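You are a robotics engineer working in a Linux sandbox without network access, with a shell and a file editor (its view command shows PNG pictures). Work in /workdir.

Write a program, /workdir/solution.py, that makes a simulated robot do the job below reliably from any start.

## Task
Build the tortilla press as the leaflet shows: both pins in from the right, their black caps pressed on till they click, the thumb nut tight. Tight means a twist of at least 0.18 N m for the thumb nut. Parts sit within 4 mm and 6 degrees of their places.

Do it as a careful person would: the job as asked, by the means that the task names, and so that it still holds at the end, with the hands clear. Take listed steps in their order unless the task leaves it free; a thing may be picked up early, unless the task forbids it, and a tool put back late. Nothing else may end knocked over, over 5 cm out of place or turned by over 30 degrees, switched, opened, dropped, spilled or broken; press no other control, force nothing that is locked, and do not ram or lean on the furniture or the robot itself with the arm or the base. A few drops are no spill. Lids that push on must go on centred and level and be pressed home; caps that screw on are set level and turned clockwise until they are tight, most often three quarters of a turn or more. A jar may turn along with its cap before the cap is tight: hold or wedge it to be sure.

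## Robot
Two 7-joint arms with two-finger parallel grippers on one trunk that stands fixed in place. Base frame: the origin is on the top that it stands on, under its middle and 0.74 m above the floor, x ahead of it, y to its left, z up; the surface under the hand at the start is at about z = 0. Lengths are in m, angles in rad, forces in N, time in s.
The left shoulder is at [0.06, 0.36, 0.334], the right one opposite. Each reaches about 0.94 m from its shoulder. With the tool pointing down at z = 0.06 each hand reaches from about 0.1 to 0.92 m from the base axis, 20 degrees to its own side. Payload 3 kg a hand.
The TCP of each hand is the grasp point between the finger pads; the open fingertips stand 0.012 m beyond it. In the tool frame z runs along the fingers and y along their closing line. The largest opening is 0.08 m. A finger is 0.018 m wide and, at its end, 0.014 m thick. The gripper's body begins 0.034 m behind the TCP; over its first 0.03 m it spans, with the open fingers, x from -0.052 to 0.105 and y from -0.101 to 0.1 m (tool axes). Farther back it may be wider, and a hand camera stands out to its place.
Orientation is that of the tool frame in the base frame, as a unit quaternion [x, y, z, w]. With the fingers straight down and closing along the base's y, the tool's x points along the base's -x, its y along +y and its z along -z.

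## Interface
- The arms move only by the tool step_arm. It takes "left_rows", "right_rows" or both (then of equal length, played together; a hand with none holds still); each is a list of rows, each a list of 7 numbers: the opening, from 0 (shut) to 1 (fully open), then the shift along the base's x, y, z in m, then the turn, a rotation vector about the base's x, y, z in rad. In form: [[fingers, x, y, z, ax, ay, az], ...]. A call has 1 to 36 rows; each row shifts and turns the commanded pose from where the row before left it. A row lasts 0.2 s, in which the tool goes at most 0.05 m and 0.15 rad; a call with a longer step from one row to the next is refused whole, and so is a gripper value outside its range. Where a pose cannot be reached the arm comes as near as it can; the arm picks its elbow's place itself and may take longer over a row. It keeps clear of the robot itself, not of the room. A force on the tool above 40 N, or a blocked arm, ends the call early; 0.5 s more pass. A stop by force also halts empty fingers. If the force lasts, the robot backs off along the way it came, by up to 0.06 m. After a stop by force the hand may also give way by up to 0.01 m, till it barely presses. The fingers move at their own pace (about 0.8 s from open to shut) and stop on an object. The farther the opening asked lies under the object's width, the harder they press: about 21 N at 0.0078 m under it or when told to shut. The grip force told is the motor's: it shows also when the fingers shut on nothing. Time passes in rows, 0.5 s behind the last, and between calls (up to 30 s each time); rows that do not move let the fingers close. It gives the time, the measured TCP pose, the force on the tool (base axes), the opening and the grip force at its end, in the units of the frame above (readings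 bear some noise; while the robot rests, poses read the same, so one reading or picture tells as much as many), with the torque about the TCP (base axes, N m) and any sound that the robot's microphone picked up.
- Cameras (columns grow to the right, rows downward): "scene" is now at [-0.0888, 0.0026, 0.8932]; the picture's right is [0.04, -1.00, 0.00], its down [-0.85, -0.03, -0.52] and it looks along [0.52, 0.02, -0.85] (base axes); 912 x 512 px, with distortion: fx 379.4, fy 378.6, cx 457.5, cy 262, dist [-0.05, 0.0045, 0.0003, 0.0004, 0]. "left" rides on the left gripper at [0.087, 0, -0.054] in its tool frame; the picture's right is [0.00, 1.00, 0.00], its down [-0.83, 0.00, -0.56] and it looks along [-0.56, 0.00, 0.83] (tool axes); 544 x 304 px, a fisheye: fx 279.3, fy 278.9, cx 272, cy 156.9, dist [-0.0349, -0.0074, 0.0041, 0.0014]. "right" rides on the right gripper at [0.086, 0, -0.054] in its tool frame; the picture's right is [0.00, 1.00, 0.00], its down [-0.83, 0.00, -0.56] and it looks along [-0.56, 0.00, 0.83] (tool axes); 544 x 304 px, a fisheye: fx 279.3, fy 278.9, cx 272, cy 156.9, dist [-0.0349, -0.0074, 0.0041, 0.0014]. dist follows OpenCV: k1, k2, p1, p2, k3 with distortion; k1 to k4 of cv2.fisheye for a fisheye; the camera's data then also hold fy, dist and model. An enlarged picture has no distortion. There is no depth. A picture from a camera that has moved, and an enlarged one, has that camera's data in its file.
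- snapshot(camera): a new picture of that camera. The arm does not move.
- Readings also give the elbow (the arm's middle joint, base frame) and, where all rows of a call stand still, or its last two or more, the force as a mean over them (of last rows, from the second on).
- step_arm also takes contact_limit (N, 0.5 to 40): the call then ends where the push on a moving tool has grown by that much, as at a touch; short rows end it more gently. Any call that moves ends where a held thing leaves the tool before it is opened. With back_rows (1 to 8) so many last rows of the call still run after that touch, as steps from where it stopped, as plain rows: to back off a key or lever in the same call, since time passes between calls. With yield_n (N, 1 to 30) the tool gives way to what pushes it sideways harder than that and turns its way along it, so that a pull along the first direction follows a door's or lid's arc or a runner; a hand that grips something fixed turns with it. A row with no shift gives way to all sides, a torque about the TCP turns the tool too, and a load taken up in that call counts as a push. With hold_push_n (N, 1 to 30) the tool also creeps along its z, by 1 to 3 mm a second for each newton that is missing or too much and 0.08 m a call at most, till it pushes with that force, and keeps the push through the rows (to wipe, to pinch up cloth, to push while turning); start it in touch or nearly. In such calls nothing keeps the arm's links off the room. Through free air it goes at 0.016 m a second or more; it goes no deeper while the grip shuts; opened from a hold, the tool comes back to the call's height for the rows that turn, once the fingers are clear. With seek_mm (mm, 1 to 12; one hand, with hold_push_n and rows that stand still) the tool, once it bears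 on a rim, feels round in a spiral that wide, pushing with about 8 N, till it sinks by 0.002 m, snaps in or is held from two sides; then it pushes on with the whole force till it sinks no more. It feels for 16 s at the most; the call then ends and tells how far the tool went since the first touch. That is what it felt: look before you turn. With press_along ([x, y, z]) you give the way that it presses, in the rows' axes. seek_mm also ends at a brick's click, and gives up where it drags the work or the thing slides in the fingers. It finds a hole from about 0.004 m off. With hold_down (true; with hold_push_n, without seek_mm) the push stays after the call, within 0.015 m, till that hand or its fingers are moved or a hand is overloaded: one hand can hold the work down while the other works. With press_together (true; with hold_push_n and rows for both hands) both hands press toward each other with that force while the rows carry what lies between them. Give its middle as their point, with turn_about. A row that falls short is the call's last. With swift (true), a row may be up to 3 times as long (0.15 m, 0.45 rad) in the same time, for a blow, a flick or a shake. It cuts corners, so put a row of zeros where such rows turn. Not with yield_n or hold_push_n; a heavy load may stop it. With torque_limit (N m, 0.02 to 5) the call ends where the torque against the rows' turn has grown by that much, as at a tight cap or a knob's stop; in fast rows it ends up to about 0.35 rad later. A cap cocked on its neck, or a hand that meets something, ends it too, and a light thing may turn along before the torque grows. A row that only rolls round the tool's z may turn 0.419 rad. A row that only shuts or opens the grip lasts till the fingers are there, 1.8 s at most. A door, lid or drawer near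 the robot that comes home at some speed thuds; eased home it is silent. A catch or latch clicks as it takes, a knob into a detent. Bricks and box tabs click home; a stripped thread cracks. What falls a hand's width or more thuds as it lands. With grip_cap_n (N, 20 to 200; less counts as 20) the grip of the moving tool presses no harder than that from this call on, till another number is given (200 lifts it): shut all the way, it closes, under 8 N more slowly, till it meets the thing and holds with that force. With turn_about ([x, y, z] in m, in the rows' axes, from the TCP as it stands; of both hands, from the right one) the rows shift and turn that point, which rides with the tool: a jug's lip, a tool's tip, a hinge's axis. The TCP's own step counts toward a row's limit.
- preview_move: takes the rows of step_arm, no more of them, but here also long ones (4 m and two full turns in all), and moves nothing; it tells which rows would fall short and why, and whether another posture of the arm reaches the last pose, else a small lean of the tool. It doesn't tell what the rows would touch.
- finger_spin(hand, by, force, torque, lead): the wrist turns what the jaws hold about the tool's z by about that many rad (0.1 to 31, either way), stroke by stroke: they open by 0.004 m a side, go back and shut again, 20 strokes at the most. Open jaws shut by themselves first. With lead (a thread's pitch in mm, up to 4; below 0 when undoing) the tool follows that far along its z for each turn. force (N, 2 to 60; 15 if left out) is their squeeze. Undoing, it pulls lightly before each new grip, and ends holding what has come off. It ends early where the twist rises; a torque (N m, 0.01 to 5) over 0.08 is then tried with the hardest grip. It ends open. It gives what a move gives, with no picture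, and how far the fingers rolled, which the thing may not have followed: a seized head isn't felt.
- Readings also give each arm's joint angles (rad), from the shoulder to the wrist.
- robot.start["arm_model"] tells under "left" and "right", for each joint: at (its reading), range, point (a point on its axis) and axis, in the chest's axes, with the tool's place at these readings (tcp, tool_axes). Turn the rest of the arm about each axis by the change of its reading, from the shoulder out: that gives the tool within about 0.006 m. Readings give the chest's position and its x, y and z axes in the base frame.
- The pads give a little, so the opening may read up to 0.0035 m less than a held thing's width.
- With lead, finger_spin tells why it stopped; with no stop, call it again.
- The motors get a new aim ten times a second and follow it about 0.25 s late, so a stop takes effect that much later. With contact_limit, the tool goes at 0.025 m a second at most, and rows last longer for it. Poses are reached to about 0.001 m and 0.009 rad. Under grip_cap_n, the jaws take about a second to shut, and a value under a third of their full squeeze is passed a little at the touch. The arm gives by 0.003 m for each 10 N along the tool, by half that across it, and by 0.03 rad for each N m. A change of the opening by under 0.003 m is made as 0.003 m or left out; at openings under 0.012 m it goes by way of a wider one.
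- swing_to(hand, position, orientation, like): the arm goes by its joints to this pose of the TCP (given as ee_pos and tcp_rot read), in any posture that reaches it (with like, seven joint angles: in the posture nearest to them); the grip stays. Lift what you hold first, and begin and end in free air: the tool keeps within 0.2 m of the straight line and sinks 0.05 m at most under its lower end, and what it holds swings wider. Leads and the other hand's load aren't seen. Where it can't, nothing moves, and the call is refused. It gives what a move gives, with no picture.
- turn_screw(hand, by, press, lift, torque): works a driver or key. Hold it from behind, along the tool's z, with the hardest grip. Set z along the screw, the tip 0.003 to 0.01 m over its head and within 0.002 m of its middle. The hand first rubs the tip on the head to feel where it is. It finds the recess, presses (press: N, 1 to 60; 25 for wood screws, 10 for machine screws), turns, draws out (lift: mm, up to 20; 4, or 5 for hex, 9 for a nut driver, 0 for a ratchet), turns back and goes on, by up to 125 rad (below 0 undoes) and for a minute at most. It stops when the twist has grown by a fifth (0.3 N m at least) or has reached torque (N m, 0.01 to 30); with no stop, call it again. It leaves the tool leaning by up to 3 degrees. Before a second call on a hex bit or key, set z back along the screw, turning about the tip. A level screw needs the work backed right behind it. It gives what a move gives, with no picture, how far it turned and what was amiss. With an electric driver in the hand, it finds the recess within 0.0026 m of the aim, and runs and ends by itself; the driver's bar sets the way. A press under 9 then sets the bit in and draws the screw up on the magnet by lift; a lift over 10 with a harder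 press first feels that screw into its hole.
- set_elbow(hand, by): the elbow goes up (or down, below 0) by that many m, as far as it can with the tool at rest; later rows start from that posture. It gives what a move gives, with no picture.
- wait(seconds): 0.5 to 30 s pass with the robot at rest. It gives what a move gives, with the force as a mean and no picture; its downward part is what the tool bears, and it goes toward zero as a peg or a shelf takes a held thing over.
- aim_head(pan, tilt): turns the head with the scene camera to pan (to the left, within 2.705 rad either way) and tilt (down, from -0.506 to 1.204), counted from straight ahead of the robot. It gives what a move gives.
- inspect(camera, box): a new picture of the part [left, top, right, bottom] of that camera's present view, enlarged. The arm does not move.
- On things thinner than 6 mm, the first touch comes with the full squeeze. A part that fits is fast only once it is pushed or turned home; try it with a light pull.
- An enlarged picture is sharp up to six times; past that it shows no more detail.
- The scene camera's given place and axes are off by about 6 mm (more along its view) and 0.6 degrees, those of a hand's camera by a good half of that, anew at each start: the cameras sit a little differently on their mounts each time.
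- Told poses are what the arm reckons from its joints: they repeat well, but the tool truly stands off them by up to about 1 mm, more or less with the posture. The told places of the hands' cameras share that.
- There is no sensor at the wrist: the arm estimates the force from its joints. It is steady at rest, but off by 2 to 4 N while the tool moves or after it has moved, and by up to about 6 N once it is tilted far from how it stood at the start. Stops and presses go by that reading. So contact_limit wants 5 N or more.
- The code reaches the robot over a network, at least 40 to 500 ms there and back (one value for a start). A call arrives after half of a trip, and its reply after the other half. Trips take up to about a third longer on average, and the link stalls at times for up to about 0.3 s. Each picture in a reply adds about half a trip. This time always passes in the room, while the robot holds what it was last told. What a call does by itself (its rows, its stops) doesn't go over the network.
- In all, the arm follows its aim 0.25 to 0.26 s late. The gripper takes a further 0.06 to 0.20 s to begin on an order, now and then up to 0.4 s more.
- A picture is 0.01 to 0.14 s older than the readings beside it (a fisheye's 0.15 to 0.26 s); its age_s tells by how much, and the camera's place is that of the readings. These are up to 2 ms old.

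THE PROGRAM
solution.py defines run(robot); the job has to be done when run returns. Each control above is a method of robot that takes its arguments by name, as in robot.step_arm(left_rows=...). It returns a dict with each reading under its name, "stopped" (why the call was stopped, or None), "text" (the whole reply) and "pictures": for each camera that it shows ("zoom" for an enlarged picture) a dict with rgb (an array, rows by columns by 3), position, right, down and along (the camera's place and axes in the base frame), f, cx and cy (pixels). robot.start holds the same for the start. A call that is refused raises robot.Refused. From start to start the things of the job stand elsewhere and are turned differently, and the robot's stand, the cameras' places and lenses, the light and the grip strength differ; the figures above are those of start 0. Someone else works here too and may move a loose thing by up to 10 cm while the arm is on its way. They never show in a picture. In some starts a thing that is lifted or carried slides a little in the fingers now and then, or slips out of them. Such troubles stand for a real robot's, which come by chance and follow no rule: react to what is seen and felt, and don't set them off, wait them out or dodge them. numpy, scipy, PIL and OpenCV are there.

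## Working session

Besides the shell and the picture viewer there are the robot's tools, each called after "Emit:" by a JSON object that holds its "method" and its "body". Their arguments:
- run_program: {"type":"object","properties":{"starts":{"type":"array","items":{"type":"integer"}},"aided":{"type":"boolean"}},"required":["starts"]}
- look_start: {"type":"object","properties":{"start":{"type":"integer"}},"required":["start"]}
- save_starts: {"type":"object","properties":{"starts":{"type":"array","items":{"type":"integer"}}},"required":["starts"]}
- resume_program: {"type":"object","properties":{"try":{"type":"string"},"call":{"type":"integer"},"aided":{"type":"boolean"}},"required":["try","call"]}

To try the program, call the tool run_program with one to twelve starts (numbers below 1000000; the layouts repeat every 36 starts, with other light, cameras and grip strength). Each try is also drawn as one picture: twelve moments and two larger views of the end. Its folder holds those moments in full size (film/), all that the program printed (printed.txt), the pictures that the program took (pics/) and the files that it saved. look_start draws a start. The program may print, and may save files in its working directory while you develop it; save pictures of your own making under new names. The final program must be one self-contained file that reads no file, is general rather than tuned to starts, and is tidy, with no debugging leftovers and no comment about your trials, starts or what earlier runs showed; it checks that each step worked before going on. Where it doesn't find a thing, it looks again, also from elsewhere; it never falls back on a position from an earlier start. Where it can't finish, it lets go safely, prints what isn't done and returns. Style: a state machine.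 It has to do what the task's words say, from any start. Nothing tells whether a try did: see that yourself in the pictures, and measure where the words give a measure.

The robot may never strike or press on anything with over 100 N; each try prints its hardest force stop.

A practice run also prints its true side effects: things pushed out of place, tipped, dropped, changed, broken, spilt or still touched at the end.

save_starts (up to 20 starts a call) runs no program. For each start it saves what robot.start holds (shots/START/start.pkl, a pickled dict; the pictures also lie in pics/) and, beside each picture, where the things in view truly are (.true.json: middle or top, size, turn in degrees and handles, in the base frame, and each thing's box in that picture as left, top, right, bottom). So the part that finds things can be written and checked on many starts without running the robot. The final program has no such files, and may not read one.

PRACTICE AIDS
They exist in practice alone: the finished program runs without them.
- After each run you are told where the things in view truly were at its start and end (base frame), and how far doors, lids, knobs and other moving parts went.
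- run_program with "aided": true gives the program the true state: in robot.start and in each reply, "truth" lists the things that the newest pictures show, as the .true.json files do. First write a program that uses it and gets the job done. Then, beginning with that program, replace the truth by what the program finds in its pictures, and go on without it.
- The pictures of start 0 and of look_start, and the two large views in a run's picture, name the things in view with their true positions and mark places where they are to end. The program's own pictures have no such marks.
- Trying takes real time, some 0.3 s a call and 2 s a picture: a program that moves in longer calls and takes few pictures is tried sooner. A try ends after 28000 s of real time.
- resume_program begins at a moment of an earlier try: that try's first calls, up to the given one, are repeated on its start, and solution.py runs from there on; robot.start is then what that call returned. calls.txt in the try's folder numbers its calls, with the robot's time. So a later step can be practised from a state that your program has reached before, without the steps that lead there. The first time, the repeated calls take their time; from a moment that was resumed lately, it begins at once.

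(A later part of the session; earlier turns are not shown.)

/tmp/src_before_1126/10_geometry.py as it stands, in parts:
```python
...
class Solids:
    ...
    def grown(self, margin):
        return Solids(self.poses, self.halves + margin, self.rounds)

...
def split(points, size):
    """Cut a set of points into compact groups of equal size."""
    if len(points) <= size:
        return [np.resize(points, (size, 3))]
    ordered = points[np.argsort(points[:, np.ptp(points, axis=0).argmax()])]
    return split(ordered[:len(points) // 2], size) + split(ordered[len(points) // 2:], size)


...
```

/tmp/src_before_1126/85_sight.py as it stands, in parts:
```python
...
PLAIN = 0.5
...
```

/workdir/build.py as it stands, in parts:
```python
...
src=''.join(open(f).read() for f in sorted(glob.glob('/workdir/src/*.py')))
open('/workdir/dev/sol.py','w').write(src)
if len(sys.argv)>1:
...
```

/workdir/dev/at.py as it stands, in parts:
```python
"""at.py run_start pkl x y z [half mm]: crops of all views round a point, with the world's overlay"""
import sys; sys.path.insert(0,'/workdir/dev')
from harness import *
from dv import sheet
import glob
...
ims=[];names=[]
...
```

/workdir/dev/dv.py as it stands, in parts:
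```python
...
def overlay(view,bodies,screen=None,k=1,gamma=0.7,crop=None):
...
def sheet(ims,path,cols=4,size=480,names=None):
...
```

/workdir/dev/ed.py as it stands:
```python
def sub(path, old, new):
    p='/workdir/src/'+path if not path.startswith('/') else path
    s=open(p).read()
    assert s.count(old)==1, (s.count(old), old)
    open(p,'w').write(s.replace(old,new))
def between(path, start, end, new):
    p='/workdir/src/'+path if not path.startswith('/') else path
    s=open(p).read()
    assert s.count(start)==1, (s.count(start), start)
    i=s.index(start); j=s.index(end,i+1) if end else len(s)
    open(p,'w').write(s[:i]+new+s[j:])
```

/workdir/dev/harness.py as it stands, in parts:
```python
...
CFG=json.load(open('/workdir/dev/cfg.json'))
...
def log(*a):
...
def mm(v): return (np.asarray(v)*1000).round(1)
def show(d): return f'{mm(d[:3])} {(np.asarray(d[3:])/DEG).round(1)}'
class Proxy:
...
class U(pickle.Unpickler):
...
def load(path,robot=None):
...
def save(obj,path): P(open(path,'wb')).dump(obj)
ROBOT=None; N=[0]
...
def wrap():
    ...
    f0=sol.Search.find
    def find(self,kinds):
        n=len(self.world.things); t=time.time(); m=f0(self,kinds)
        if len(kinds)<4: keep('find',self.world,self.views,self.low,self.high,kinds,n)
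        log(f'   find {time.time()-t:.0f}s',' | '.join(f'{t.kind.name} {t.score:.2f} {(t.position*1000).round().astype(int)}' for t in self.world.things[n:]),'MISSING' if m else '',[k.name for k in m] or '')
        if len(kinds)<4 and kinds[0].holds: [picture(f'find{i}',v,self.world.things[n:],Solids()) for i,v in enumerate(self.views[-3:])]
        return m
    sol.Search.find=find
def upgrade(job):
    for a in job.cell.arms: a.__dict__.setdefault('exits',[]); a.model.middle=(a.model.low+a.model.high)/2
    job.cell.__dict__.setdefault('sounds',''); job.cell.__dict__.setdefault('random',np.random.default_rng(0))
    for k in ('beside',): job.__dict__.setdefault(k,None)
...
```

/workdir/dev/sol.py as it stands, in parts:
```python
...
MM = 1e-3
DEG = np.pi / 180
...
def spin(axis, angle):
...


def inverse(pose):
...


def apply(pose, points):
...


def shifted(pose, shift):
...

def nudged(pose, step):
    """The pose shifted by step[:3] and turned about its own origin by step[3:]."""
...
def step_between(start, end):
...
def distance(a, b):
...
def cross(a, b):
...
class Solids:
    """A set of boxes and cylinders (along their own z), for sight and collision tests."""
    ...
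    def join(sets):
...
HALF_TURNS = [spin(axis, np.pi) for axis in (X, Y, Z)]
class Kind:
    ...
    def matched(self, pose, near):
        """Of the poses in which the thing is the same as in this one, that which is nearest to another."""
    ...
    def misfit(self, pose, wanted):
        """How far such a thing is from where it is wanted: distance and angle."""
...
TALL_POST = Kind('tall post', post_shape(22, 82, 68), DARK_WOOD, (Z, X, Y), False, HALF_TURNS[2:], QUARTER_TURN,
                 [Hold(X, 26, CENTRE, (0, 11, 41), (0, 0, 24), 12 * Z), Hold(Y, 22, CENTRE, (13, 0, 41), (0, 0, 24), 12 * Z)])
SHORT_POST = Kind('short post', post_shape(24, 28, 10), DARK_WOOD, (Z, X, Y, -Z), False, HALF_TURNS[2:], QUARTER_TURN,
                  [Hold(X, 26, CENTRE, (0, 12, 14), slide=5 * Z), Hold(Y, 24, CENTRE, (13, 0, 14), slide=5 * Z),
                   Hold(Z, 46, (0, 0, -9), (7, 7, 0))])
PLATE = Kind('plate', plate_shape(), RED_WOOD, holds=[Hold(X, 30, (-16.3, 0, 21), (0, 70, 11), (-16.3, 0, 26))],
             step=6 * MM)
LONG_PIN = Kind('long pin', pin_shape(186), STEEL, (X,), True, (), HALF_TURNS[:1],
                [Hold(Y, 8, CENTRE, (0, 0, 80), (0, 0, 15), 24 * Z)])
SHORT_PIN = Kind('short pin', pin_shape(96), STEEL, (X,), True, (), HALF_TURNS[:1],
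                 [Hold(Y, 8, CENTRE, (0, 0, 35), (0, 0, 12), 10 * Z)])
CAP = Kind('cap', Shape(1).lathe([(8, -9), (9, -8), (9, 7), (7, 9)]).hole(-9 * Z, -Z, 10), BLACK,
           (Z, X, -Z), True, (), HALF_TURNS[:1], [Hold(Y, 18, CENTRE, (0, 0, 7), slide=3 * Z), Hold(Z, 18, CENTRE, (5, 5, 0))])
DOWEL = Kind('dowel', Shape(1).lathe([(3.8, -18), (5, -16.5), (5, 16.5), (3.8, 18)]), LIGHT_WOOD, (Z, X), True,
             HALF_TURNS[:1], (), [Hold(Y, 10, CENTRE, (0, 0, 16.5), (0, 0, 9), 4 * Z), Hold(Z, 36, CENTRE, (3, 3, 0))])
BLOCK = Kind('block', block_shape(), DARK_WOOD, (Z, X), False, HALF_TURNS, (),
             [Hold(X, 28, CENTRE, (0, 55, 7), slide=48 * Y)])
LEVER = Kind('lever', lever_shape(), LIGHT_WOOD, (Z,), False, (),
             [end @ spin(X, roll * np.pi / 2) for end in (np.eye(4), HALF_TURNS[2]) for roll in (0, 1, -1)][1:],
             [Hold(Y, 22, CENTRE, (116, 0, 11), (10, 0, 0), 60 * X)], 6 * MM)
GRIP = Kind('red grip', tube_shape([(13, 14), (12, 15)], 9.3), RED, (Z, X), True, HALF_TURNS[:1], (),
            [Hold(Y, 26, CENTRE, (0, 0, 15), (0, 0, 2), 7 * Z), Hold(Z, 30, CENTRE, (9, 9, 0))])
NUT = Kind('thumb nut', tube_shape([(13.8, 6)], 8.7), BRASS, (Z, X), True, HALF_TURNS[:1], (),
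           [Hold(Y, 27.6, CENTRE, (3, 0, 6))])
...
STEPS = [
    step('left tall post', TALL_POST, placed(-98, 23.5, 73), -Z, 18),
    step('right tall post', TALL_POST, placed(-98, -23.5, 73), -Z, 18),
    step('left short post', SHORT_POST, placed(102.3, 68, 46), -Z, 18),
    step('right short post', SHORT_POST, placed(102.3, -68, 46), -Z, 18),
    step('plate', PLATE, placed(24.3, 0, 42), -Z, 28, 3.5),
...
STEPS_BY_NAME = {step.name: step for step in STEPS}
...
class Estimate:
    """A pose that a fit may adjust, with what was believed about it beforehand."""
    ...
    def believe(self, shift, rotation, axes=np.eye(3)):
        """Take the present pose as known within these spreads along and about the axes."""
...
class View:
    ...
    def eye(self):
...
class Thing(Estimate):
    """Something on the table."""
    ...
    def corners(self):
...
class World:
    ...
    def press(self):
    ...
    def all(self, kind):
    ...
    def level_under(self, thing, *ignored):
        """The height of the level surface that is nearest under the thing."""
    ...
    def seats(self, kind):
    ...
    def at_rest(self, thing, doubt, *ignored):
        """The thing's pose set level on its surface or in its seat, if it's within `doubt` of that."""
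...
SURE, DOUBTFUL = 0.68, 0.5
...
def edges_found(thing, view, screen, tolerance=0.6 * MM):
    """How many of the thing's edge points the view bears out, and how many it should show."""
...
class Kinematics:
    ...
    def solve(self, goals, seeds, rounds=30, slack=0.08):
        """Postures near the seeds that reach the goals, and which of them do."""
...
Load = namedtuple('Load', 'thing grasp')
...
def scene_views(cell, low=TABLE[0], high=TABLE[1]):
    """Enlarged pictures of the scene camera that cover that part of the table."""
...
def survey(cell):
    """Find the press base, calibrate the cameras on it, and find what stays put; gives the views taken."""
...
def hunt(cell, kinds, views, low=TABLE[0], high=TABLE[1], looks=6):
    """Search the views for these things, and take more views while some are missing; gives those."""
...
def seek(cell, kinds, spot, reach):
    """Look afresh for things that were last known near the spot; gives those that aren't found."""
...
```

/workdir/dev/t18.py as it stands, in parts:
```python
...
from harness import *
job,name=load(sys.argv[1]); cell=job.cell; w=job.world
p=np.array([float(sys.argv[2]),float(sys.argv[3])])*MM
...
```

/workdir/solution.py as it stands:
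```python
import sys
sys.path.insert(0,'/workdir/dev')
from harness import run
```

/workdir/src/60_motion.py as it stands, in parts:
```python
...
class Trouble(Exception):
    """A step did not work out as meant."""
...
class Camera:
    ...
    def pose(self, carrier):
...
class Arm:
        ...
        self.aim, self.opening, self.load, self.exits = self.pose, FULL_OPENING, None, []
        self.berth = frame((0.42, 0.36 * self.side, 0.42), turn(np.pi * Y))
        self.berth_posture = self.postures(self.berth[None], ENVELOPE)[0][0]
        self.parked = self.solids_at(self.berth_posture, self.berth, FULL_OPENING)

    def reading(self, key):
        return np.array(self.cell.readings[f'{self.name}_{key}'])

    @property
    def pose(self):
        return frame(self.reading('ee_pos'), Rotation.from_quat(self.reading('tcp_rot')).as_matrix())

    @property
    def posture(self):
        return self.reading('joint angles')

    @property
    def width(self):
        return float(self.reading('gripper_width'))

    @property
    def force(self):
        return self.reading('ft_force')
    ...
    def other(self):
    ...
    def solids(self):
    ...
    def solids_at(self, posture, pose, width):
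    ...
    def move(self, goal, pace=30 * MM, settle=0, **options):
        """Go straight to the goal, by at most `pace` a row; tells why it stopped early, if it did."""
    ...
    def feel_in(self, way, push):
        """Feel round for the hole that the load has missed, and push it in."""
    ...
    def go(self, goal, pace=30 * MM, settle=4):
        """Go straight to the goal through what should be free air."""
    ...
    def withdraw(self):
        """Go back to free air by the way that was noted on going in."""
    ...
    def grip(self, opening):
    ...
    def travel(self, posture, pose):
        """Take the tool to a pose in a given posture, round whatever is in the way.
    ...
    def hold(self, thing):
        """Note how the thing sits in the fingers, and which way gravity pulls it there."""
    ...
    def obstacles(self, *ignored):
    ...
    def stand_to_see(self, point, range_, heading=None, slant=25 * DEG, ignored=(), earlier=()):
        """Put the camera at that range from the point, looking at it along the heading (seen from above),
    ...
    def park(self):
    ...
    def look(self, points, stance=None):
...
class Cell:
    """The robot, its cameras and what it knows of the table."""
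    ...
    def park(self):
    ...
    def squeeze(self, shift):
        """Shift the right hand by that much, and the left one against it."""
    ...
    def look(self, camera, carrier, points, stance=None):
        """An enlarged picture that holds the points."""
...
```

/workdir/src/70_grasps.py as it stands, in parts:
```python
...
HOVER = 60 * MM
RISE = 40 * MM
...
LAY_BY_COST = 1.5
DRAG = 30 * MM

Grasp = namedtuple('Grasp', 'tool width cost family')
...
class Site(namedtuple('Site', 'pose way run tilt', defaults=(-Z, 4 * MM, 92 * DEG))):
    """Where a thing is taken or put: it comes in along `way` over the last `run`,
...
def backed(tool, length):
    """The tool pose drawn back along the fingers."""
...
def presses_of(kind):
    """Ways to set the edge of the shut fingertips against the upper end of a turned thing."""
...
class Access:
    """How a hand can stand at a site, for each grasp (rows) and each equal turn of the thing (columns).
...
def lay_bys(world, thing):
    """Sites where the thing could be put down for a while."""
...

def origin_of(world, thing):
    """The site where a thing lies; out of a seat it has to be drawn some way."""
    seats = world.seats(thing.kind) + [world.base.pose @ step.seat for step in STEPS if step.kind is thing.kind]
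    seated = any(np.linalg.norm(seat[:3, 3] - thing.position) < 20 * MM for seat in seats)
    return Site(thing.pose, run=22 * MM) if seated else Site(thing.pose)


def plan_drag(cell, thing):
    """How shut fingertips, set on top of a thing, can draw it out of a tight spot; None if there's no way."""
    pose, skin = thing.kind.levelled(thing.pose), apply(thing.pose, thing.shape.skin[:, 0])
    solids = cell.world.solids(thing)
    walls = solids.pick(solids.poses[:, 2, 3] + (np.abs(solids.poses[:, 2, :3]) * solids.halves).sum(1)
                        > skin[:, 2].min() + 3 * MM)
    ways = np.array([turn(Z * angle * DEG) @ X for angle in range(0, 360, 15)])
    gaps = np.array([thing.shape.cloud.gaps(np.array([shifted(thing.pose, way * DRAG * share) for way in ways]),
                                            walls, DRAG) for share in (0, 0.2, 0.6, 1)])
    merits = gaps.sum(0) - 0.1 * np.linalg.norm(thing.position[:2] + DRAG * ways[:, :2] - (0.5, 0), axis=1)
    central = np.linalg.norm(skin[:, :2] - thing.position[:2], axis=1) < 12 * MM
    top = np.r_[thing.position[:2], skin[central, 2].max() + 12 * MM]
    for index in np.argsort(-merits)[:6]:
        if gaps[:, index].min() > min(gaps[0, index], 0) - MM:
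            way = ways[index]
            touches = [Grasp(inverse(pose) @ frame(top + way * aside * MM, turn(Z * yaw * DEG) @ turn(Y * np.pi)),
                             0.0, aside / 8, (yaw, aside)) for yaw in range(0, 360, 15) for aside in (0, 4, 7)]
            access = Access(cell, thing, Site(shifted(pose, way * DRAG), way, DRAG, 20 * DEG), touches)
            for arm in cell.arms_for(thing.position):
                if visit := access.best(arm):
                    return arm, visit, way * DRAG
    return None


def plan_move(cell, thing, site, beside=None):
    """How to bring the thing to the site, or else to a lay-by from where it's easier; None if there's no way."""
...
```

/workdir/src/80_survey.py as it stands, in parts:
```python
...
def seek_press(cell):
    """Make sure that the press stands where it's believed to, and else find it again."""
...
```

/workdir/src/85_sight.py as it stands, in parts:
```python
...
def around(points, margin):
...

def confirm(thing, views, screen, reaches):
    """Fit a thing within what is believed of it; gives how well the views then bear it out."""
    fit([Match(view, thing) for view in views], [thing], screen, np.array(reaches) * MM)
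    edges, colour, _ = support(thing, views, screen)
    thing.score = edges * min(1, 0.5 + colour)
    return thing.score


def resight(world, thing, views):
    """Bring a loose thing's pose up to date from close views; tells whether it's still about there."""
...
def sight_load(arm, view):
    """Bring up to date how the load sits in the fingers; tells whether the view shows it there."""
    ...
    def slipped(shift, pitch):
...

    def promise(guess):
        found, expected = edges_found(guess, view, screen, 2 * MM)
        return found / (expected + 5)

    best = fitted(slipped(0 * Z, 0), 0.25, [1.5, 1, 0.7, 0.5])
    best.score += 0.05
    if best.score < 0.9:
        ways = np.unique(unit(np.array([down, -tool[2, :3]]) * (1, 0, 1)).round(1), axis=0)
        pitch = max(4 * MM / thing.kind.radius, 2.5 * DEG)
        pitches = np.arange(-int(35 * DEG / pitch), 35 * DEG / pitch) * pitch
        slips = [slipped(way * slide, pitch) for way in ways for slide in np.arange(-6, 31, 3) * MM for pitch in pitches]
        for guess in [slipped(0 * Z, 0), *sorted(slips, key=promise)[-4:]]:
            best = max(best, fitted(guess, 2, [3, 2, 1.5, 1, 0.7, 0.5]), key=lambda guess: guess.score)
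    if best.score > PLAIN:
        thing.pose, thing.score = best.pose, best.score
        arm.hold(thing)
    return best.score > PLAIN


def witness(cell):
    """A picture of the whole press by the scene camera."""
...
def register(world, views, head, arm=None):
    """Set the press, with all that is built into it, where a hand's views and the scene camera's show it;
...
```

```bash
cd /workdir && cat > src/90_job.py <<'EOF'


# ---------------------------------------------------------------- the job

ENTRY_GAP = 4 * MM
SEATED = 3.5 * MM
TOUCH = 8
LIGHT_TOUCH = 5
SEATING_PUSH = 12
CAP_PUSH = 32
NUT_TWIST = 0.18
NUT_LEAD = 1.25 * MM
NUT_TRAVEL = 7.5 * MM
NUT_HOLD = 7.3 * MM
NUT_OPENING = 44 * MM
SWEEP = 50 * DEG
PATIENCE = 120
PINS = LONG_PIN, SHORT_PIN
PARTS = [*PINS, TALL_POST, TALL_POST, PLATE, LEVER, BLOCK, GRIP, NUT, SHORT_POST, SHORT_POST, CAP, CAP, DOWEL, DOWEL]


class Job:
    """The state machine. Each state is a method that returns the next one.

    `placed` tells that the present part has been let go in the press, `secured` that a cap has clicked or the
    nut is tight. `risked` is a tool pose that will be shunned if trying it leads to trouble."""

    def __init__(self, robot):
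        self.cell = Cell(robot)
        self.world, self.arm = self.cell.world, self.cell.right
        self.built, self.effort, self.retries = {}, 0, 0
        self.part = self.plan = self.bracing = self.beside = self.wrench = self.risked = None
        self.surveyed = self.direct = self.placed = self.secured = False

    def run(self):
        state = self.survey_table
        while state:
            state = self.advance(state)
        if len(self.built) < len(STEPS):
            print('Not done:', ', '.join(step.name for step in STEPS[len(self.built):]))

    def advance(self, state):
        self.effort += 1
        try:
            state = state()
        except Trouble as trouble:
            print('Trouble:', trouble)
            return self.recover if self.effort < 1.2 * PATIENCE else None
        return self.give_up if self.effort > PATIENCE and state in (self.choose, self.carry, self.verify) else state

    @property
    def step(self):
        return STEPS[len(self.built)]

    def loose(self):
        """The parts that would serve for the present step."""
        return [thing for thing in self.world.all(self.step.kind) if thing not in self.built.values()]

    def seat(self, step):
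        """The step's site with the part all the way in, following the part that it goes into."""
        base, tilt = self.world.base.pose, (3 if step.kind is NUT else 92) * DEG
        site = Site(base @ step.seat, base[:3, :3] @ step.way, step.run + ENTRY_GAP, tilt)
        if step.anchor:
            meant = base @ STEPS_BY_NAME[step.anchor].seat
            mouth = site.mouth(step.kind)
            shift = apply(self.built[step.anchor].pose @ inverse(meant), mouth) - mouth
            site = site._replace(pose=shifted(site.pose, shift - site.way * (shift @ site.way)))
        return site

    def goal(self):
        """The site where the fingers are to let go of the present part."""
        site, short = self.seat(self.step), self.step.short
        return site._replace(pose=shifted(site.pose, -site.way * short), run=site.run - short)

    # -------- finding and taking a part

    def survey_table(self):
        self.effort += PATIENCE // 4
        hunt(self.cell, PARTS, survey(self.cell))
        for thing in self.world.things:
            if thing.kind.holds:
                thing.pose = self.world.at_rest(thing, 3 * MM)
        self.surveyed, self.effort = True, 0
        return self.choose

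    def choose(self):
        """Choose a part for the present step, and plan its way."""
        known = self.part in self.loose()
        parts, site = [self.part] if known else self.loose(), self.goal()
        self.plan_bracing()
        plans = [(plan, part) for part in parts for plan in [plan_move(self.cell, part, site, self.beside)] if plan]
        if not plans:
            self.part = parts[0] if parts else None
            return self.drag if known else self.search
        self.plan, self.part = min(plans, key=lambda pair: pair[0].cost)
        self.arm, self.direct, self.retries = self.plan.arm, self.plan.site is site, 0
        return self.approach

    def approach(self):
        """Come over the part and look at it from two heights."""
        arm, part, pick = self.arm, self.part, self.plan.pick
        arm.other.park()
        arm.grip(pick.opening)
        self.risked = pick.tool
        arm.travel(pick.empty, backed(pick.tool, HOVER))
        planned, stance, views = self.plan.origin.pose, Estimate(), []
        for height in (HOVER, HOVER / 2):
            if views:
                arm.exits = [arm.aim]
                arm.go(backed(part.pose @ inverse(planned) @ pick.tool, height))
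            views.append(arm.look(around(part.corners, 8 * MM), stance))
            if not resight(self.world, part, views):
                self.world.misses.append(part.position)
                raise Trouble(f'the {self.step.name} is not where it was')
            change = step_between(planned, part.pose)
            if np.linalg.norm(change[:3]) > 4 * MM or np.linalg.norm(change[3:]) > 7 * DEG:
                self.risked = None
                arm.withdraw()
                return self.choose
        return self.grasp

    def grasp(self):
        arm, part, plan = self.arm, self.part, self.plan
        tool = part.pose @ inverse(plan.origin.pose) @ plan.pick.tool
        if distance(arm.aim, backed(tool, HOVER / 2)) > MM:
            arm.go(backed(tool, HOVER / 2))
        arm.move(tool, contact_limit=TOUCH, settle=3)
        if distance(arm.pose, tool) > 2.5 * MM:
            raise Trouble(f'the hand did not get to the {self.step.name}')
        arm.grip(0)
        if not -4 * MM < arm.width - plan.grasp.width < 3 * MM:
            raise Trouble(f'the fingers did not get hold of the {self.step.name}')
        closing = arm.pose[:3, 1]
        part.pose = shifted(part.pose, closing * (step_between(tool, arm.pose)[:3] @ closing))
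        arm.hold(part)
        self.risked, arm.exits = None, [plan.origin.above @ arm.aim]
        if plan.origin.way[2] > -0.9:
            arm.exits.insert(0, plan.origin.entry @ arm.aim)
        arm.withdraw()
        return self.carry

    def drag(self):
        """Draw a part that the fingers cannot get round into the open."""
        plan = plan_drag(self.cell, self.part)
        if not plan:
            self.effort += PATIENCE // 6
            raise Trouble(f'there is no way to take the {self.step.name}')
        arm, visit, shift = plan
        self.arm, self.risked = arm, visit.tool
        arm.other.park()
        self.come_behind(arm, visit, 6 * MM * Z - shift)
        arm.move(shifted(arm.aim, -10 * MM * Z), 2 * MM, contact_limit=LIGHT_TOUCH)
        arm.move(shifted(arm.aim, shift), 4 * MM, hold_push_n=LIGHT_TOUCH)
        self.part.pose, self.risked = shifted(self.part.pose, shift), None
        arm.aim, arm.exits = arm.pose, [backed(arm.pose, HOVER)]
        arm.withdraw()
        return self.search

    # -------- putting it in

    def look_at_load(self, mouth=None):
        """Check how the part sits in the fingers; gives the hand's view, which also takes in the mouth."""
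        arm, part = self.arm, self.part
        points = np.r_[part.corners, part.corners - 20 * MM * Z if mouth is None else around(mouth[None], 45 * MM)]
        view = arm.look(around(points, 5 * MM))
        if not sight_load(arm, view):
            raise Trouble(f'the {self.step.name} is not seen in the fingers')
        return view

    def place_as_held(self, site, beside=None):
        """How the hand can bring its load to the site, or None."""
        held = Grasp(inverse(self.arm.load.grasp), self.plan.grasp.width, 0, None)
        return Access(self.cell, self.part, site, [held], beside, 2 * MM).best(self.arm)

    def go_over(self, site, place):
        self.plan, self.risked = self.plan._replace(site=site, place=place), place.tool
        self.arm.travel(place.loaded, site.above @ place.tool)
        self.risked = None

    def carry(self):
        self.look_at_load()
        self.plan_bracing()
        site, beside = (self.goal(), self.beside) if self.direct else (self.plan.site, None)
        place = self.place_as_held(site, beside)
        if not place:
            return self.set_aside
        self.go_over(site, place)
        return self.lay_down if not self.direct else self.brace if beside else self.line_up

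    def set_aside(self):
        """Take the part to a lay-by, to be grasped anew; with none in reach, lower it where it is."""
        self.arm.other.park()
        options = [(site, place) for site in lay_bys(self.world, self.part)
                   for place in [self.place_as_held(site)] if place]
        if options:
            self.go_over(*min(options, key=lambda option: option[1].cost))
            return self.lay_down
        self.arm.exits = [self.arm.aim]
        self.arm.move(shifted(self.arm.aim, -Z * self.part.corners[:, 2].min()), contact_limit=TOUCH)
        self.let_go()
        return self.choose

    def tool_for(self, site):
        """The pose of the tool in which its load is at the site."""
        return self.part.kind.matched(site.pose, self.part.pose) @ inverse(self.arm.load.grasp)

    def lay_down(self):
        arm, site = self.arm, self.plan.site
        sight_load(arm, arm.look(around(self.part.corners, 15 * MM)))
        tool, arm.exits = self.tool_for(site), [arm.aim]
        arm.go(site.above @ tool, settle=0)
        arm.move(shifted(tool, -Z * 0.5 * MM), contact_limit=TOUCH, settle=2)
        self.let_go()
        return self.choose

    def line_up(self):
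        """Bring the part before its hole, measuring it against the press."""
        arm, step, views = self.arm, self.step, []
        arm.exits = [arm.aim]
        for _ in range(3):
            views = views[:1] + [self.look_at_load(self.goal().mouth(step.kind))]
            head = witness(self.cell)
            if register(self.world, views, head, arm if step.kind is LEVER else None) < PLAIN:
                return self.find_press
            if step.anchor:
                self.confirm_built(step.anchor, [*views, head])
            views[-1].screen = Solids.join([views[-1].screen, self.part.solids])
            site = self.goal()
            tool = site.entry @ self.tool_for(site)
            change = distance(arm.aim, tool)
            if change > 0.3 * MM:
                arm.go(tool)
            if change < 1.5 * MM:
                break
        self.plan = self.plan._replace(site=site)
        return self.insert

    def still_to_go(self, site):
        return (site.pose[:3, 3] - self.part.position) @ site.way

    def insert(self):
        arm, site, kind = self.arm, self.plan.site, self.step.kind
        arm.exits.insert(0, arm.aim)
        self.cell.sounds = ''
        home = shifted(arm.aim, site.way * (self.still_to_go(site) + 0.5 * MM))
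        arm.move(home, 5 * MM, 2, contact_limit=TOUCH)
        if self.still_to_go(site) > SEATED and site.way[2] < -0.9:
            arm.feel_in(site.way, SEATING_PUSH)
        elif self.still_to_go(site) > SEATED:
            arm.go(shifted(arm.aim, -site.way * ENTRY_GAP))
            arm.move(home, 5 * MM, 2, contact_limit=TOUCH)
        if self.still_to_go(site) > SEATED or arm.empty:
            raise Trouble(f'the {self.step.name} does not go in')
        if kind is CAP:
            self.press_cap()
        elif kind is GRIP:
            self.centre_lever()
        elif kind is NUT:
            self.start_nut()
        self.placed = True
        self.let_go()
        return self.push_pin if kind in PINS else self.verify

    def centre_lever(self):
        """The lever and its posts have play: lead its end to its proper place by the part on its stud."""
        arm, lever = self.arm, self.built['lever']
        shift = ((self.world.base.pose @ self.step.seat)[:3, 3] - self.part.position) * (1, 1, 0)
        if np.linalg.norm(shift) > MM:
            arm.move(shifted(arm.aim, shift), 2 * MM, 2, contact_limit=TOUCH)
            lever.pose = self.world.base.pose @ STEPS_BY_NAME['lever'].seat

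    def let_go(self):
        arm = self.arm
        arm.load, arm.exits = None, [backed(arm.aim, HOVER)]
        arm.grip(self.plan.place.opening)
        arm.withdraw()

    # -------- pins, caps and the nut

    def behind(self, arm, thing, run, pose):
        """How the arm can set its shut fingertips against the head of a pin at that pose, coming from `run` away."""
        visit = Access(self.cell, thing, Site(pose, -pose[:3, 2], run), presses_of(thing.kind)).best(arm)
        if not visit:
            raise Trouble(f'the {arm.name} hand cannot get behind the {thing.kind.name}')
        return visit

    def come_behind(self, arm, visit, back):
        """Shut the fingers and bring them to that shift from where they are to press."""
        arm.grip(0)
        arm.travel(visit.loaded, shifted(visit.tool, back + RISE * Z))
        arm.exits = [arm.aim]
        arm.go(shifted(visit.tool, back))

    def push_pin(self):
        arm, pin, seat = self.arm, self.part, self.seat(self.step)
        run = self.still_to_go(seat) + 2 * ENTRY_GAP
        visit = self.behind(arm, pin, run, seat.pose)
        self.come_behind(arm, visit, -seat.way * run)
        arm.move(shifted(visit.tool, seat.way * 2 * MM), 5 * MM, 2, contact_limit=TOUCH)
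        pin.pose = shifted(seat.pose, seat.way * min(step_between(visit.tool, arm.pose)[:3] @ seat.way, 0))
        arm.exits = [backed(shifted(arm.aim, -seat.way * 10 * MM), HOVER / 2)]
        arm.withdraw()
        return self.verify

    def plan_bracing(self):
        """While a cap is pressed on, the left hand is to back its pin."""
        self.beside = None
        if self.step.kind is CAP:
            pin = self.built[self.step.anchor]
            self.bracing = self.behind(self.cell.left, pin, ENTRY_GAP, pin.pose)
            self.beside = self.cell.left.solids_at(self.bracing.empty, self.bracing.tool, 0)

    def brace(self):
        """Set the left fingertips against the head of the pin."""
        arm, way = self.cell.left, self.seat(self.step).way
        self.come_behind(arm, self.bracing, way * ENTRY_GAP)
        arm.exits = [shifted(arm.aim, way * ENTRY_GAP + RISE * Z)]
        arm.go(self.bracing.tool, settle=2)
        return self.line_up

    def press_cap(self):
        """Squeeze cap and pin between the hands, little by little, until the cap snaps on."""
        cell, way, strokes = self.cell, self.plan.site.way, 0
        while 'snap' not in cell.sounds and -self.arm.force @ way < CAP_PUSH and strokes < 12:
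            cell.squeeze(way * 2 * MM)
            strokes += 1
        self.secured = 'snap' in cell.sounds
        cell.squeeze(-way * (2 * strokes + 1) * MM)
        cell.left.withdraw()
        if not self.secured:
            raise Trouble(f'the {self.step.name} does not click')

    def start_nut(self):
        """Turn the nut onto its thread, as far as the wrist allows."""
        arm = self.arm
        room = arm.model.high[6] - arm.posture[6] - 0.25
        arm.move(nudged(arm.aim, np.r_[0, 0, -0.5 * MM, -Z * min(room, 2 * SWEEP)]))

    def reach_nut(self):
        """Come over the nut, upright and closing across the lever, with the most room to roll."""
        arm, seat = self.arm, self.world.base.pose @ self.step.seat
        tools = np.array([shifted(seat @ twin @ spin(Y, np.pi), NUT_HOLD * Z) for twin in (np.eye(4), HALF_TURNS[2])])
        arm.grip(NUT_OPENING)
        postures, strains = arm.postures(backed(tools, HOVER), arm.obstacles())
        best = (np.abs(postures[:, 6] - arm.model.middle[6]) + 9 * np.isinf(strains)).argmin()
        arm.travel(postures[best], backed(tools[best], HOVER))
        self.wrench, arm.exits = tools[best], [arm.aim]
        return self.centre_nut if self.secured else self.screw_nut

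    def stroke(self, height, start, end):
        """Take hold of the nut, roll it clockwise and let go; gives the twist that the fingers bore at the end."""
        arm, tool = self.arm, backed(self.wrench, height)
        arm.go(tool @ spin(Z, start), settle=0)
        arm.grip(0)
        if arm.width < NUT.holds[0].width - 3 * MM or arm.move(tool @ spin(Z, end), settle=2):
            raise Trouble('the thumb nut has left the fingers')
        twist = arm.twist
        arm.grip(NUT_OPENING)
        return twist - arm.twist

    def screw_nut(self):
        """Run the nut most of the way down in long strokes."""
        top = min(self.still_to_go(self.seat(self.step)), NUT_TRAVEL)
        for height in np.arange(top, NUT_LEAD, -NUT_LEAD * SWEEP / np.pi):
            self.stroke(height, -SWEEP, SWEEP)
        self.part.pose = self.world.base.pose @ self.step.seat
        return self.tighten_nut

    def tighten_nut(self):
        """Go on in short strokes, by turns to either side, till the nut has borne the twist more than once."""
        twists = np.zeros(0)
        while (twists > NUT_TWIST + 0.02).sum() < 3 and (twists > NUT_TWIST / 2).sum() < 14 and len(twists) < 60:
            end = (SWEEP if len(twists) % 2 else -0.2 * SWEEP) - 7 * DEG * (len(twists) // 2 % 4)
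            sweep = (20 if twists.max(initial=0) > NUT_TWIST / 2 else 35) * DEG
            twists = np.r_[twists, self.stroke(0, end - sweep, end)]
        print('twists', twists.round(2))
        self.secured = twists.max() > NUT_TWIST
        if not self.secured:
            self.effort += PATIENCE // 4
            raise Trouble('the thumb nut does not get tight')
        return self.centre_nut

    def centre_nut(self):
        """The lever and its posts have play: set them right by closing on the nut, lengthwise and crosswise."""
        arm = self.arm
        roll = arm.model.solve(self.wrench, arm.posture)[0][0, 6] - arm.model.middle[6]
        for angle in -np.sign(roll) * np.pi / 2, 0:
            arm.go(self.wrench @ spin(Z, angle))
            arm.grip(0)
            arm.grip(NUT_OPENING)
        arm.withdraw()
        return self.verify

    # -------- checking

    def confirm_built(self, name, views):
        """Fit a part that should be in its place, within the play that it has there, or else part of the way in;
        gives how well the views show it."""
        step, part = STEPS_BY_NAME[name], self.built.get(name, self.part)
        screen, seat, fits = self.world.solids(part), self.seat(step), []
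        across = np.cross(seat.way, X)

        def at(shift):
            return Thing(part.kind, shifted(seat.pose, shift * MM))

        shifts = [0 * X, -2 * seat.way, 2 * seat.way, -4 * seat.way, 3 * X, -3 * X, 3 * across, -3 * across]
        if name not in self.built:
            proud = [-seat.way * length for length in np.arange(6, seat.run / MM, 3)]
            shifts += sorted(proud, key=lambda shift: promise(at(shift), views, screen))[-2:]
            depth = self.still_to_go(seat) / MM
            shifts.sort(key=lambda shift: abs(shift @ seat.way + depth) > max(depth / 2, 4.5))
        for shift in shifts:
            guess = at(shift).believe(np.array([1, 1, 0.4]) * MM, np.array([0.4, 0.4, 1.5]) * DEG)
            guess.score = confirm(guess, views, screen, [3, 2, 1.5, 1, 0.7]) - 0.015 * min(np.linalg.norm(shift), 5)
            fits.append(guess)
            if guess.score > SURE:
                break
        best = max(fits, key=lambda guess: guess.score)
        part.pose = best.pose if best.score > PLAIN else seat.pose
        return best.score

    def in_place(self):
        step = self.step
        off, askew = step.kind.misfit(self.part.pose, self.seat(step).pose)
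        if step.kind is NUT:
            off = distance(self.part.pose, self.world.base.pose @ step.seat) * self.secured
        return off < SEATED and askew < 4 * DEG

    def verify(self):
        """See where the part has come to sit; while that leaves a doubt, look from other sides."""
        arm, part, step, views, sightings = self.arm, self.part, self.step, [], []
        for _ in range(3):
            if views:
                arm.stand_to_see(part.position, 0.17 + part.kind.radius, None, 35 * DEG, [part], views)
            views.append(arm.look(around(part.corners, 35 * MM)))
            pair = [views[-1], witness(self.cell)]
            if register(self.world, pair[:1], pair[1]) < PLAIN:
                return self.find_press
            if step.anchor:
                self.confirm_built(step.anchor, pair)
            sightings.append((self.confirm_built(step.name, pair), part.pose))
            if sightings[-1][0] > PLAIN and self.in_place():
                return self.reach_nut if step.kind is NUT and not self.secured else self.tick_off
        score, part.pose = max(sightings, key=lambda sighting: sighting[0])
        print(f'The {step.name} is not seen in its place')
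        if self.secured and (step.kind is CAP or score < PLAIN):
            return self.tick_off
        if score > PLAIN and step.kind in (*PINS, NUT):
            return self.reach_nut if step.kind is NUT else self.push_pin
        self.placed = False
        return self.choose if score > PLAIN else self.search

    def tick_off(self):
        self.built[self.step.name] = self.part
        self.world.base.riders.append(self.part)
        self.placed = self.secured = False
        self.effort = 0
        return self.choose if len(self.built) < len(STEPS) else self.finish

    def finish(self):
        self.cell.park()

    # -------- when something has gone wrong

    def recover(self):
        """Get the hands into free air, and go on from what has become of the part."""
        arm, part = self.arm, self.part
        if arm.load and arm.empty:
            arm.load = self.risked = None
            part.pose = shifted(part.pose, Z * (self.world.level_under(part) - part.corners[:, 2].min()))
            self.placed = self.secured or distance(part.pose, self.goal().pose) < self.goal().run + RISE
        if self.risked is not None:
            self.cell.shunned.append(self.risked)
        self.risked = None
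        if not arm.load and arm.opening == 0 and not arm.empty:
            arm.grip(arm.width + 8 * MM)
        arm.other.withdraw()
        if arm.load and self.secured:
            self.placed = True
            self.let_go()
        arm.withdraw()
        if self.effort > PATIENCE:
            return self.give_up
        if arm.load:
            self.retries += 1
            return self.carry if self.retries % 3 else self.set_aside
        return self.verify if self.placed else self.search if self.surveyed else self.survey_table

    def search(self):
        """Look for the present part afresh."""
        others = [thing for thing in self.loose() if thing is not self.part]
        if self.part in self.loose():
            seek(self.cell, self.part)
        elif not others:
            hunt(self.cell, [self.step.kind], scene_views(self.cell))
        self.part = next((thing for thing in self.loose() if thing not in others), None)
        if not self.loose():
            self.effort += PATIENCE // 3
            raise Trouble(f'the {self.step.name} is not to be found')
        return self.choose

    def find_press(self):
        print('The press is not where it was')
        for arm in (self.arm.other, self.arm):
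            arm.withdraw()
        seek_press(self.cell)
        self.effort += PATIENCE // 12
        return self.carry if self.arm.load else self.verify

    def give_up(self):
        return self.set_aside if self.arm.load else self.finish


def run(robot):
    Job(robot).run()
EOF
cat > /tmp/e.py <<'EOF'
import sys; sys.path.insert(0,'/workdir/dev')
from ed import *
sub('60_motion.py','''    @property
    def force(self):''','''    @property
    def empty(self):
        """Whether the fingers have shut on nothing."""
        return self.width < 2.5 * MM

    @property
    def force(self):''')
sub('85_sight.py','''    def promise(guess):
        found, expected = edges_found(guess, view, screen, 2 * MM)
        return found / (expected + 5)

''','')
sub('85_sight.py','''        for guess in [slipped(0 * Z, 0), *sorted(slips, key=promise)[-4:]]:''','''        for guess in [slipped(0 * Z, 0), *sorted(slips, key=lambda slip: promise(slip, [view], screen))[-4:]]:''')
sub('85_sight.py','''def confirm(''','''def promise(thing, views, screen):
    """A quick and rough rating of a thing's pose."""
    found, expected = np.sum([edges_found(thing, view, screen, 2 * MM) for view in views], 0)
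    return found / (expected + 5)


def confirm(''')
sub('70_grasps.py','DRAG = 30 * MM','DRAG = 35 * MM')
between('70_grasps.py','def origin_of(','def plan_drag','''def origin_of(world, thing):
    """The site where a thing lies; out of a seat it has to be drawn some way."""
    base = world.base.pose
    for step in STEPS:
        if step.kind is thing.kind and distance(base @ step.seat, thing.pose) < 12 * MM:
            return Site(thing.pose, base[:3, :3] @ step.way, step.run + 4 * MM)
    seated = any(distance(seat, thing.pose) < 20 * MM for seat in world.seats(thing.kind))
    return Site(thing.pose, run=22 * MM) if seated else Site(thing.pose)


''')
EOF
python3 /tmp/e.py && python3 build.py && python3 -m pyflakes dev/sol.py 2>&1 | head
```

```text
python3.13: No module named pyflakes
```

```bash
cd /workdir && cat > /tmp/e.py <<'EOF'
import sys; sys.path.insert(0,'/workdir/dev')
from ed import *
H='/workdir/dev/harness.py'
between(H,'def upgrade(job):',None,'''sol.Load.__new__.__defaults__=(Z,)
def upgrade(job):
    for a in job.cell.arms:
        a.__dict__.setdefault('exits',[]); a.model.middle=(a.model.low+a.model.high)/2
        if not hasattr(a.model,'keep_out'): a.model.keep_out=a.model.column.grown(25*MM)
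    for k,v in dict(sounds='',random=np.random.default_rng(0),shunned=[]).items(): job.cell.__dict__.setdefault(k,v)
    job.world.__dict__.setdefault('misses',[])
    for k,v in dict(beside=None,wrench=None,risked=None,effort=0,retries=0,surveyed=True,placed=False,secured=False,arm=job.plan.arm if job.plan else job.cell.right).items(): job.__dict__.setdefault(k,v)
def inject(job,name,done):
    """drop=state:step,step.. opens the fingers once there (dev only)"""
    for item in CFG.get('drop','').split(';'):
        if item:
            st,steps=item.split(':'); n=len(job.built)
            if st==name and n not in done and (steps=='all' or str(n) in steps.split(',')):
                done.add(n); a=job.arm; log('INJECT drop',job.step.name,mm(job.part.position)); a.grip(a.width+12*MM); a.grip(0); return job.recover
def run(robot):
    global LOG,ROBOT
    LOG=open('log.txt','w'); wrap(); ROBOT=robot=Proxy(robot); os.makedirs('ck',exist_ok=True)
    nt=[0]
    def pr(*a): log('PRINT',*a); print(*a); nt[0]+=not str(a[0]).startswith(('twists','Another'))
    sol.print=pr
    if 'arm_model' not in robot.start or robot.start['t']>0:
        robot.n=int(os.path.basename(CFG['ck']).split('_')[0]); job,name=load(CFG['ck'],robot); upgrade(job); state=getattr(job,CFG.get('state') or name)
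    else: job=Job(robot); state=job.survey_table
    done=set()
    try:
        if CFG.get('exp'):
            g=dict(globals(),job=job,robot=robot); exec(open(CFG['exp']).read(),g); return
        while state:
            name=state.__name__; st=STEPS[len(job.built)].name if len(job.built)<len(STEPS) else 'end'
            log(f'== #{robot.n} {name} [{st}] real {time.time()-T0:.0f} cpu {time.process_time():.0f}')
            save((job,name),f'ck/{robot.n:04}_{name}.pkl')
            if CFG.get('stop')==[st,name] or os.path.exists('halt') or os.path.exists('/workdir/halt'): break
            state=inject(job,name,done) or job.advance(state)
            if nt[0]>int(CFG.get('maxt',99)): break
    except Exception:
        log(traceback.format_exc()); print(traceback.format_exc()[-300:])
    log(f'== #{robot.n} end built {len(job.built)} real {time.time()-T0:.0f} cpu {time.process_time():.0f}'); print('built',len(job.built))
''')
sub(H,"def find(self,kinds):","def find(self,kinds,*a):")
sub(H,"m=f0(self,kinds)","m=f0(self,kinds,*a)")
sub(H,"[k.name for k in m] or '')","[k.name for k in m] or '',*(['leads',*[f'{t.kind.name} {t.score:.2f} {(t.position*1000).round().astype(int)}' for t in sorted(self.leads,key=lambda t:-t.score)[:3]]] if m else []))")
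EOF
python3 /tmp/e.py; cat > dev/t32.py <<'EOF'
import sys; sys.path.insert(0,'/workdir/dev')
from harness import *
from dv import sheet
arm,view=load('/workdir/runs/029_start4/fits/0107_load.pkl'); t=time.time(); b=arm.load.thing.pose; arm.cell.world.misses=[]
print(sight_load(arm,view),arm.load.thing.score,show(step_between(b,arm.load.thing.pose)),time.time()-t)
ims=[overlay(view,[arm.load.thing],view.screen)]
job,name=load('/workdir/runs/029_start14/ck/0149_choose.pkl'); upgrade(job)
p=job.loose()[0]; t=time.time(); r=plan_drag(job.cell,p); print(mm(p.position),r and (r[0].name,r[1].cost,mm(r[1].tool[:3,3]),r[1].tool[:3,:3].round(2).tolist(),mm(r[2])),time.time()-t)
import glob
for f in sorted(glob.glob('/workdir/runs/029_start0/fits/*_load.pkl'))[::3]:
    arm,view=load(f); t=time.time(); b=arm.load.thing.pose
    print(f[-13:],arm.load.thing.kind.name,sight_load(arm,view),'%.2f'%arm.load.thing.score,show(step_between(b,arm.load.thing.pose)),'%.1fs'%(time.time()-t))
sheet(ims,'/workdir/v/a.png',1,700)
EOF
OMP_NUM_THREADS=1 python3 dev/t32.py
```

```text
True 0.767143448593125 [  0.5   0.5 -21.3] [3.7 1.5 0.6] 1.298863410949707
[491.4 -82.2  15.2] ('right', np.float64(0.16524081463499488), array([456.4, -82.2,  42.9]), [[-1.0, -0.0, 0.0], [0.0, 1.0, 0.0], [-0.0, -0.0, -1.0]], array([-35.,   0.,   0.])) 0.9095900058746338
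0061_load.pkl tall post True 0.84 [ 0.3 -0.3  0.5] [ 0.  -0.1  0.3] 1.3s
0084_load.pkl tall post True 0.92 [-0.1  0.   0.2] [ 0.1  0.4 -0.2] 0.0s
0108_load.pkl short post True 0.74 [-0.1  0.1  0.2] [0.4 0.2 0.1] 1.2s
0130_load.pkl short post True 0.67 [-0.  -0.1  0.3] [-0.3  0.   0. ] 0.9s
0156_load.pkl short post True 0.81 [-0.1 -0.1  0.1] [-0.2 -0.   0.1] 1.0s
0178_load.pkl short post True 0.97 [ 0.1 -0.   0. ] [-0.  0. -0.] 0.0s
0202_load.pkl plate True 0.90 [ 0. -0. -0.] [-0. -0. -0.] 2.2s
0226_load.pkl long pin True 0.88 [-0.1  0.1  0. ] [ 0. -0. -0.] 4.5s
0292_load.pkl cap True 0.97 [-0.5 -0.2  0. ] [ 0.  -0.1  0. ] 0.1s
0307_load.pkl cap True 0.94 [ 0.2 -0.   0.2] [ 0.1 -0.  -0. ] 0.0s
```

View /workdir/v/a.png

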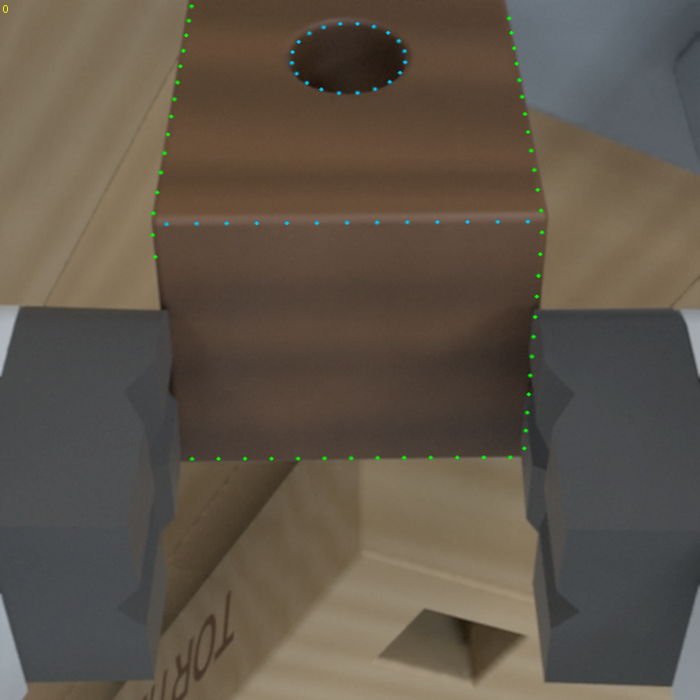

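```bash
cd /workdir && cat dev/t18.py | tail -13; sed -i 's/job,name=load(sys.argv\[1\]); /job,name=load(sys.argv[1]); upgrade(job); /' dev/t18.py; python3 dev/t18.py runs/029_start14/ck/0149_choose.pkl 491 -82; ls runs/029_start14/fits | grep find;  python3 dev/at.py 029_14 149 491 -82 15 50
```

```text
thing=min([t for t in w.things if t.kind.holds],key=lambda t:np.linalg.norm(t.position[:2]-p))
print(thing.kind.name,mm(thing.position),thing.pose[:3,2].round(2),thing.pose[2,:3].round(2),thing.score)
for t in w.things:
    if np.linalg.norm(t.position-thing.position)<0.15: print('  ',t.kind.name,mm(t.position))
grasps=grasps_for(thing)
start=Access(cell,thing,origin_of(w,thing),grasps); end=Access(cell,thing,job.goal(),grasps,getattr(job,'beside',None))
for n,a in(('start',start),('end',end)):
    print(n,'leans',np.isfinite(a.leans.min(1)).sum(),'hopes',np.isfinite(a.hopes.min(1)).sum(),'of',len(grasps))
    for arm in cell.arms:
        ok=[i for i in np.argsort(a.hopes.min(1))[:40] if np.isfinite(a.hopes[i].min())]
        f=[a.fitting(arm,i) for i in ok]
        print('  ',arm.name,'fitting',sum(len(x[0])>0 for x in f),'reaching',sum(bool(len(x[0]) and a.reaching(arm,*x)) for x in f),'of',len(ok))
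t=time.time(); p=plan_move(cell,thing,job.goal(),getattr(job,'beside',None)); print(time.time()-t,p and (p.cost,p.arm.name,p.grasp.family,mm(p.site.pose[:3,3])))
short post [491.4 -82.2  15.2] [0.68 0.72 0.15] [-0.26  0.95  0.15] 0.7152226138145731
   base [480.2  24.1  -0.1]
   tall post [382.5   0.4  72.9]
   short post [491.4 -82.2  15.2]
start leans 1213 hopes 0 of 3956
   left fitting 0 reaching 0 of 0
   right fitting 0 reaching 0 of 0
end leans 1135 hopes 882 of 3956
   left fitting 38 reaching 38 of 40
   right fitting 38 reaching 38 of 40
1.4421463012695312 None
0013_find.pkl
0051_find.pkl
0117_find.pkl
0149_find.pkl
3
```

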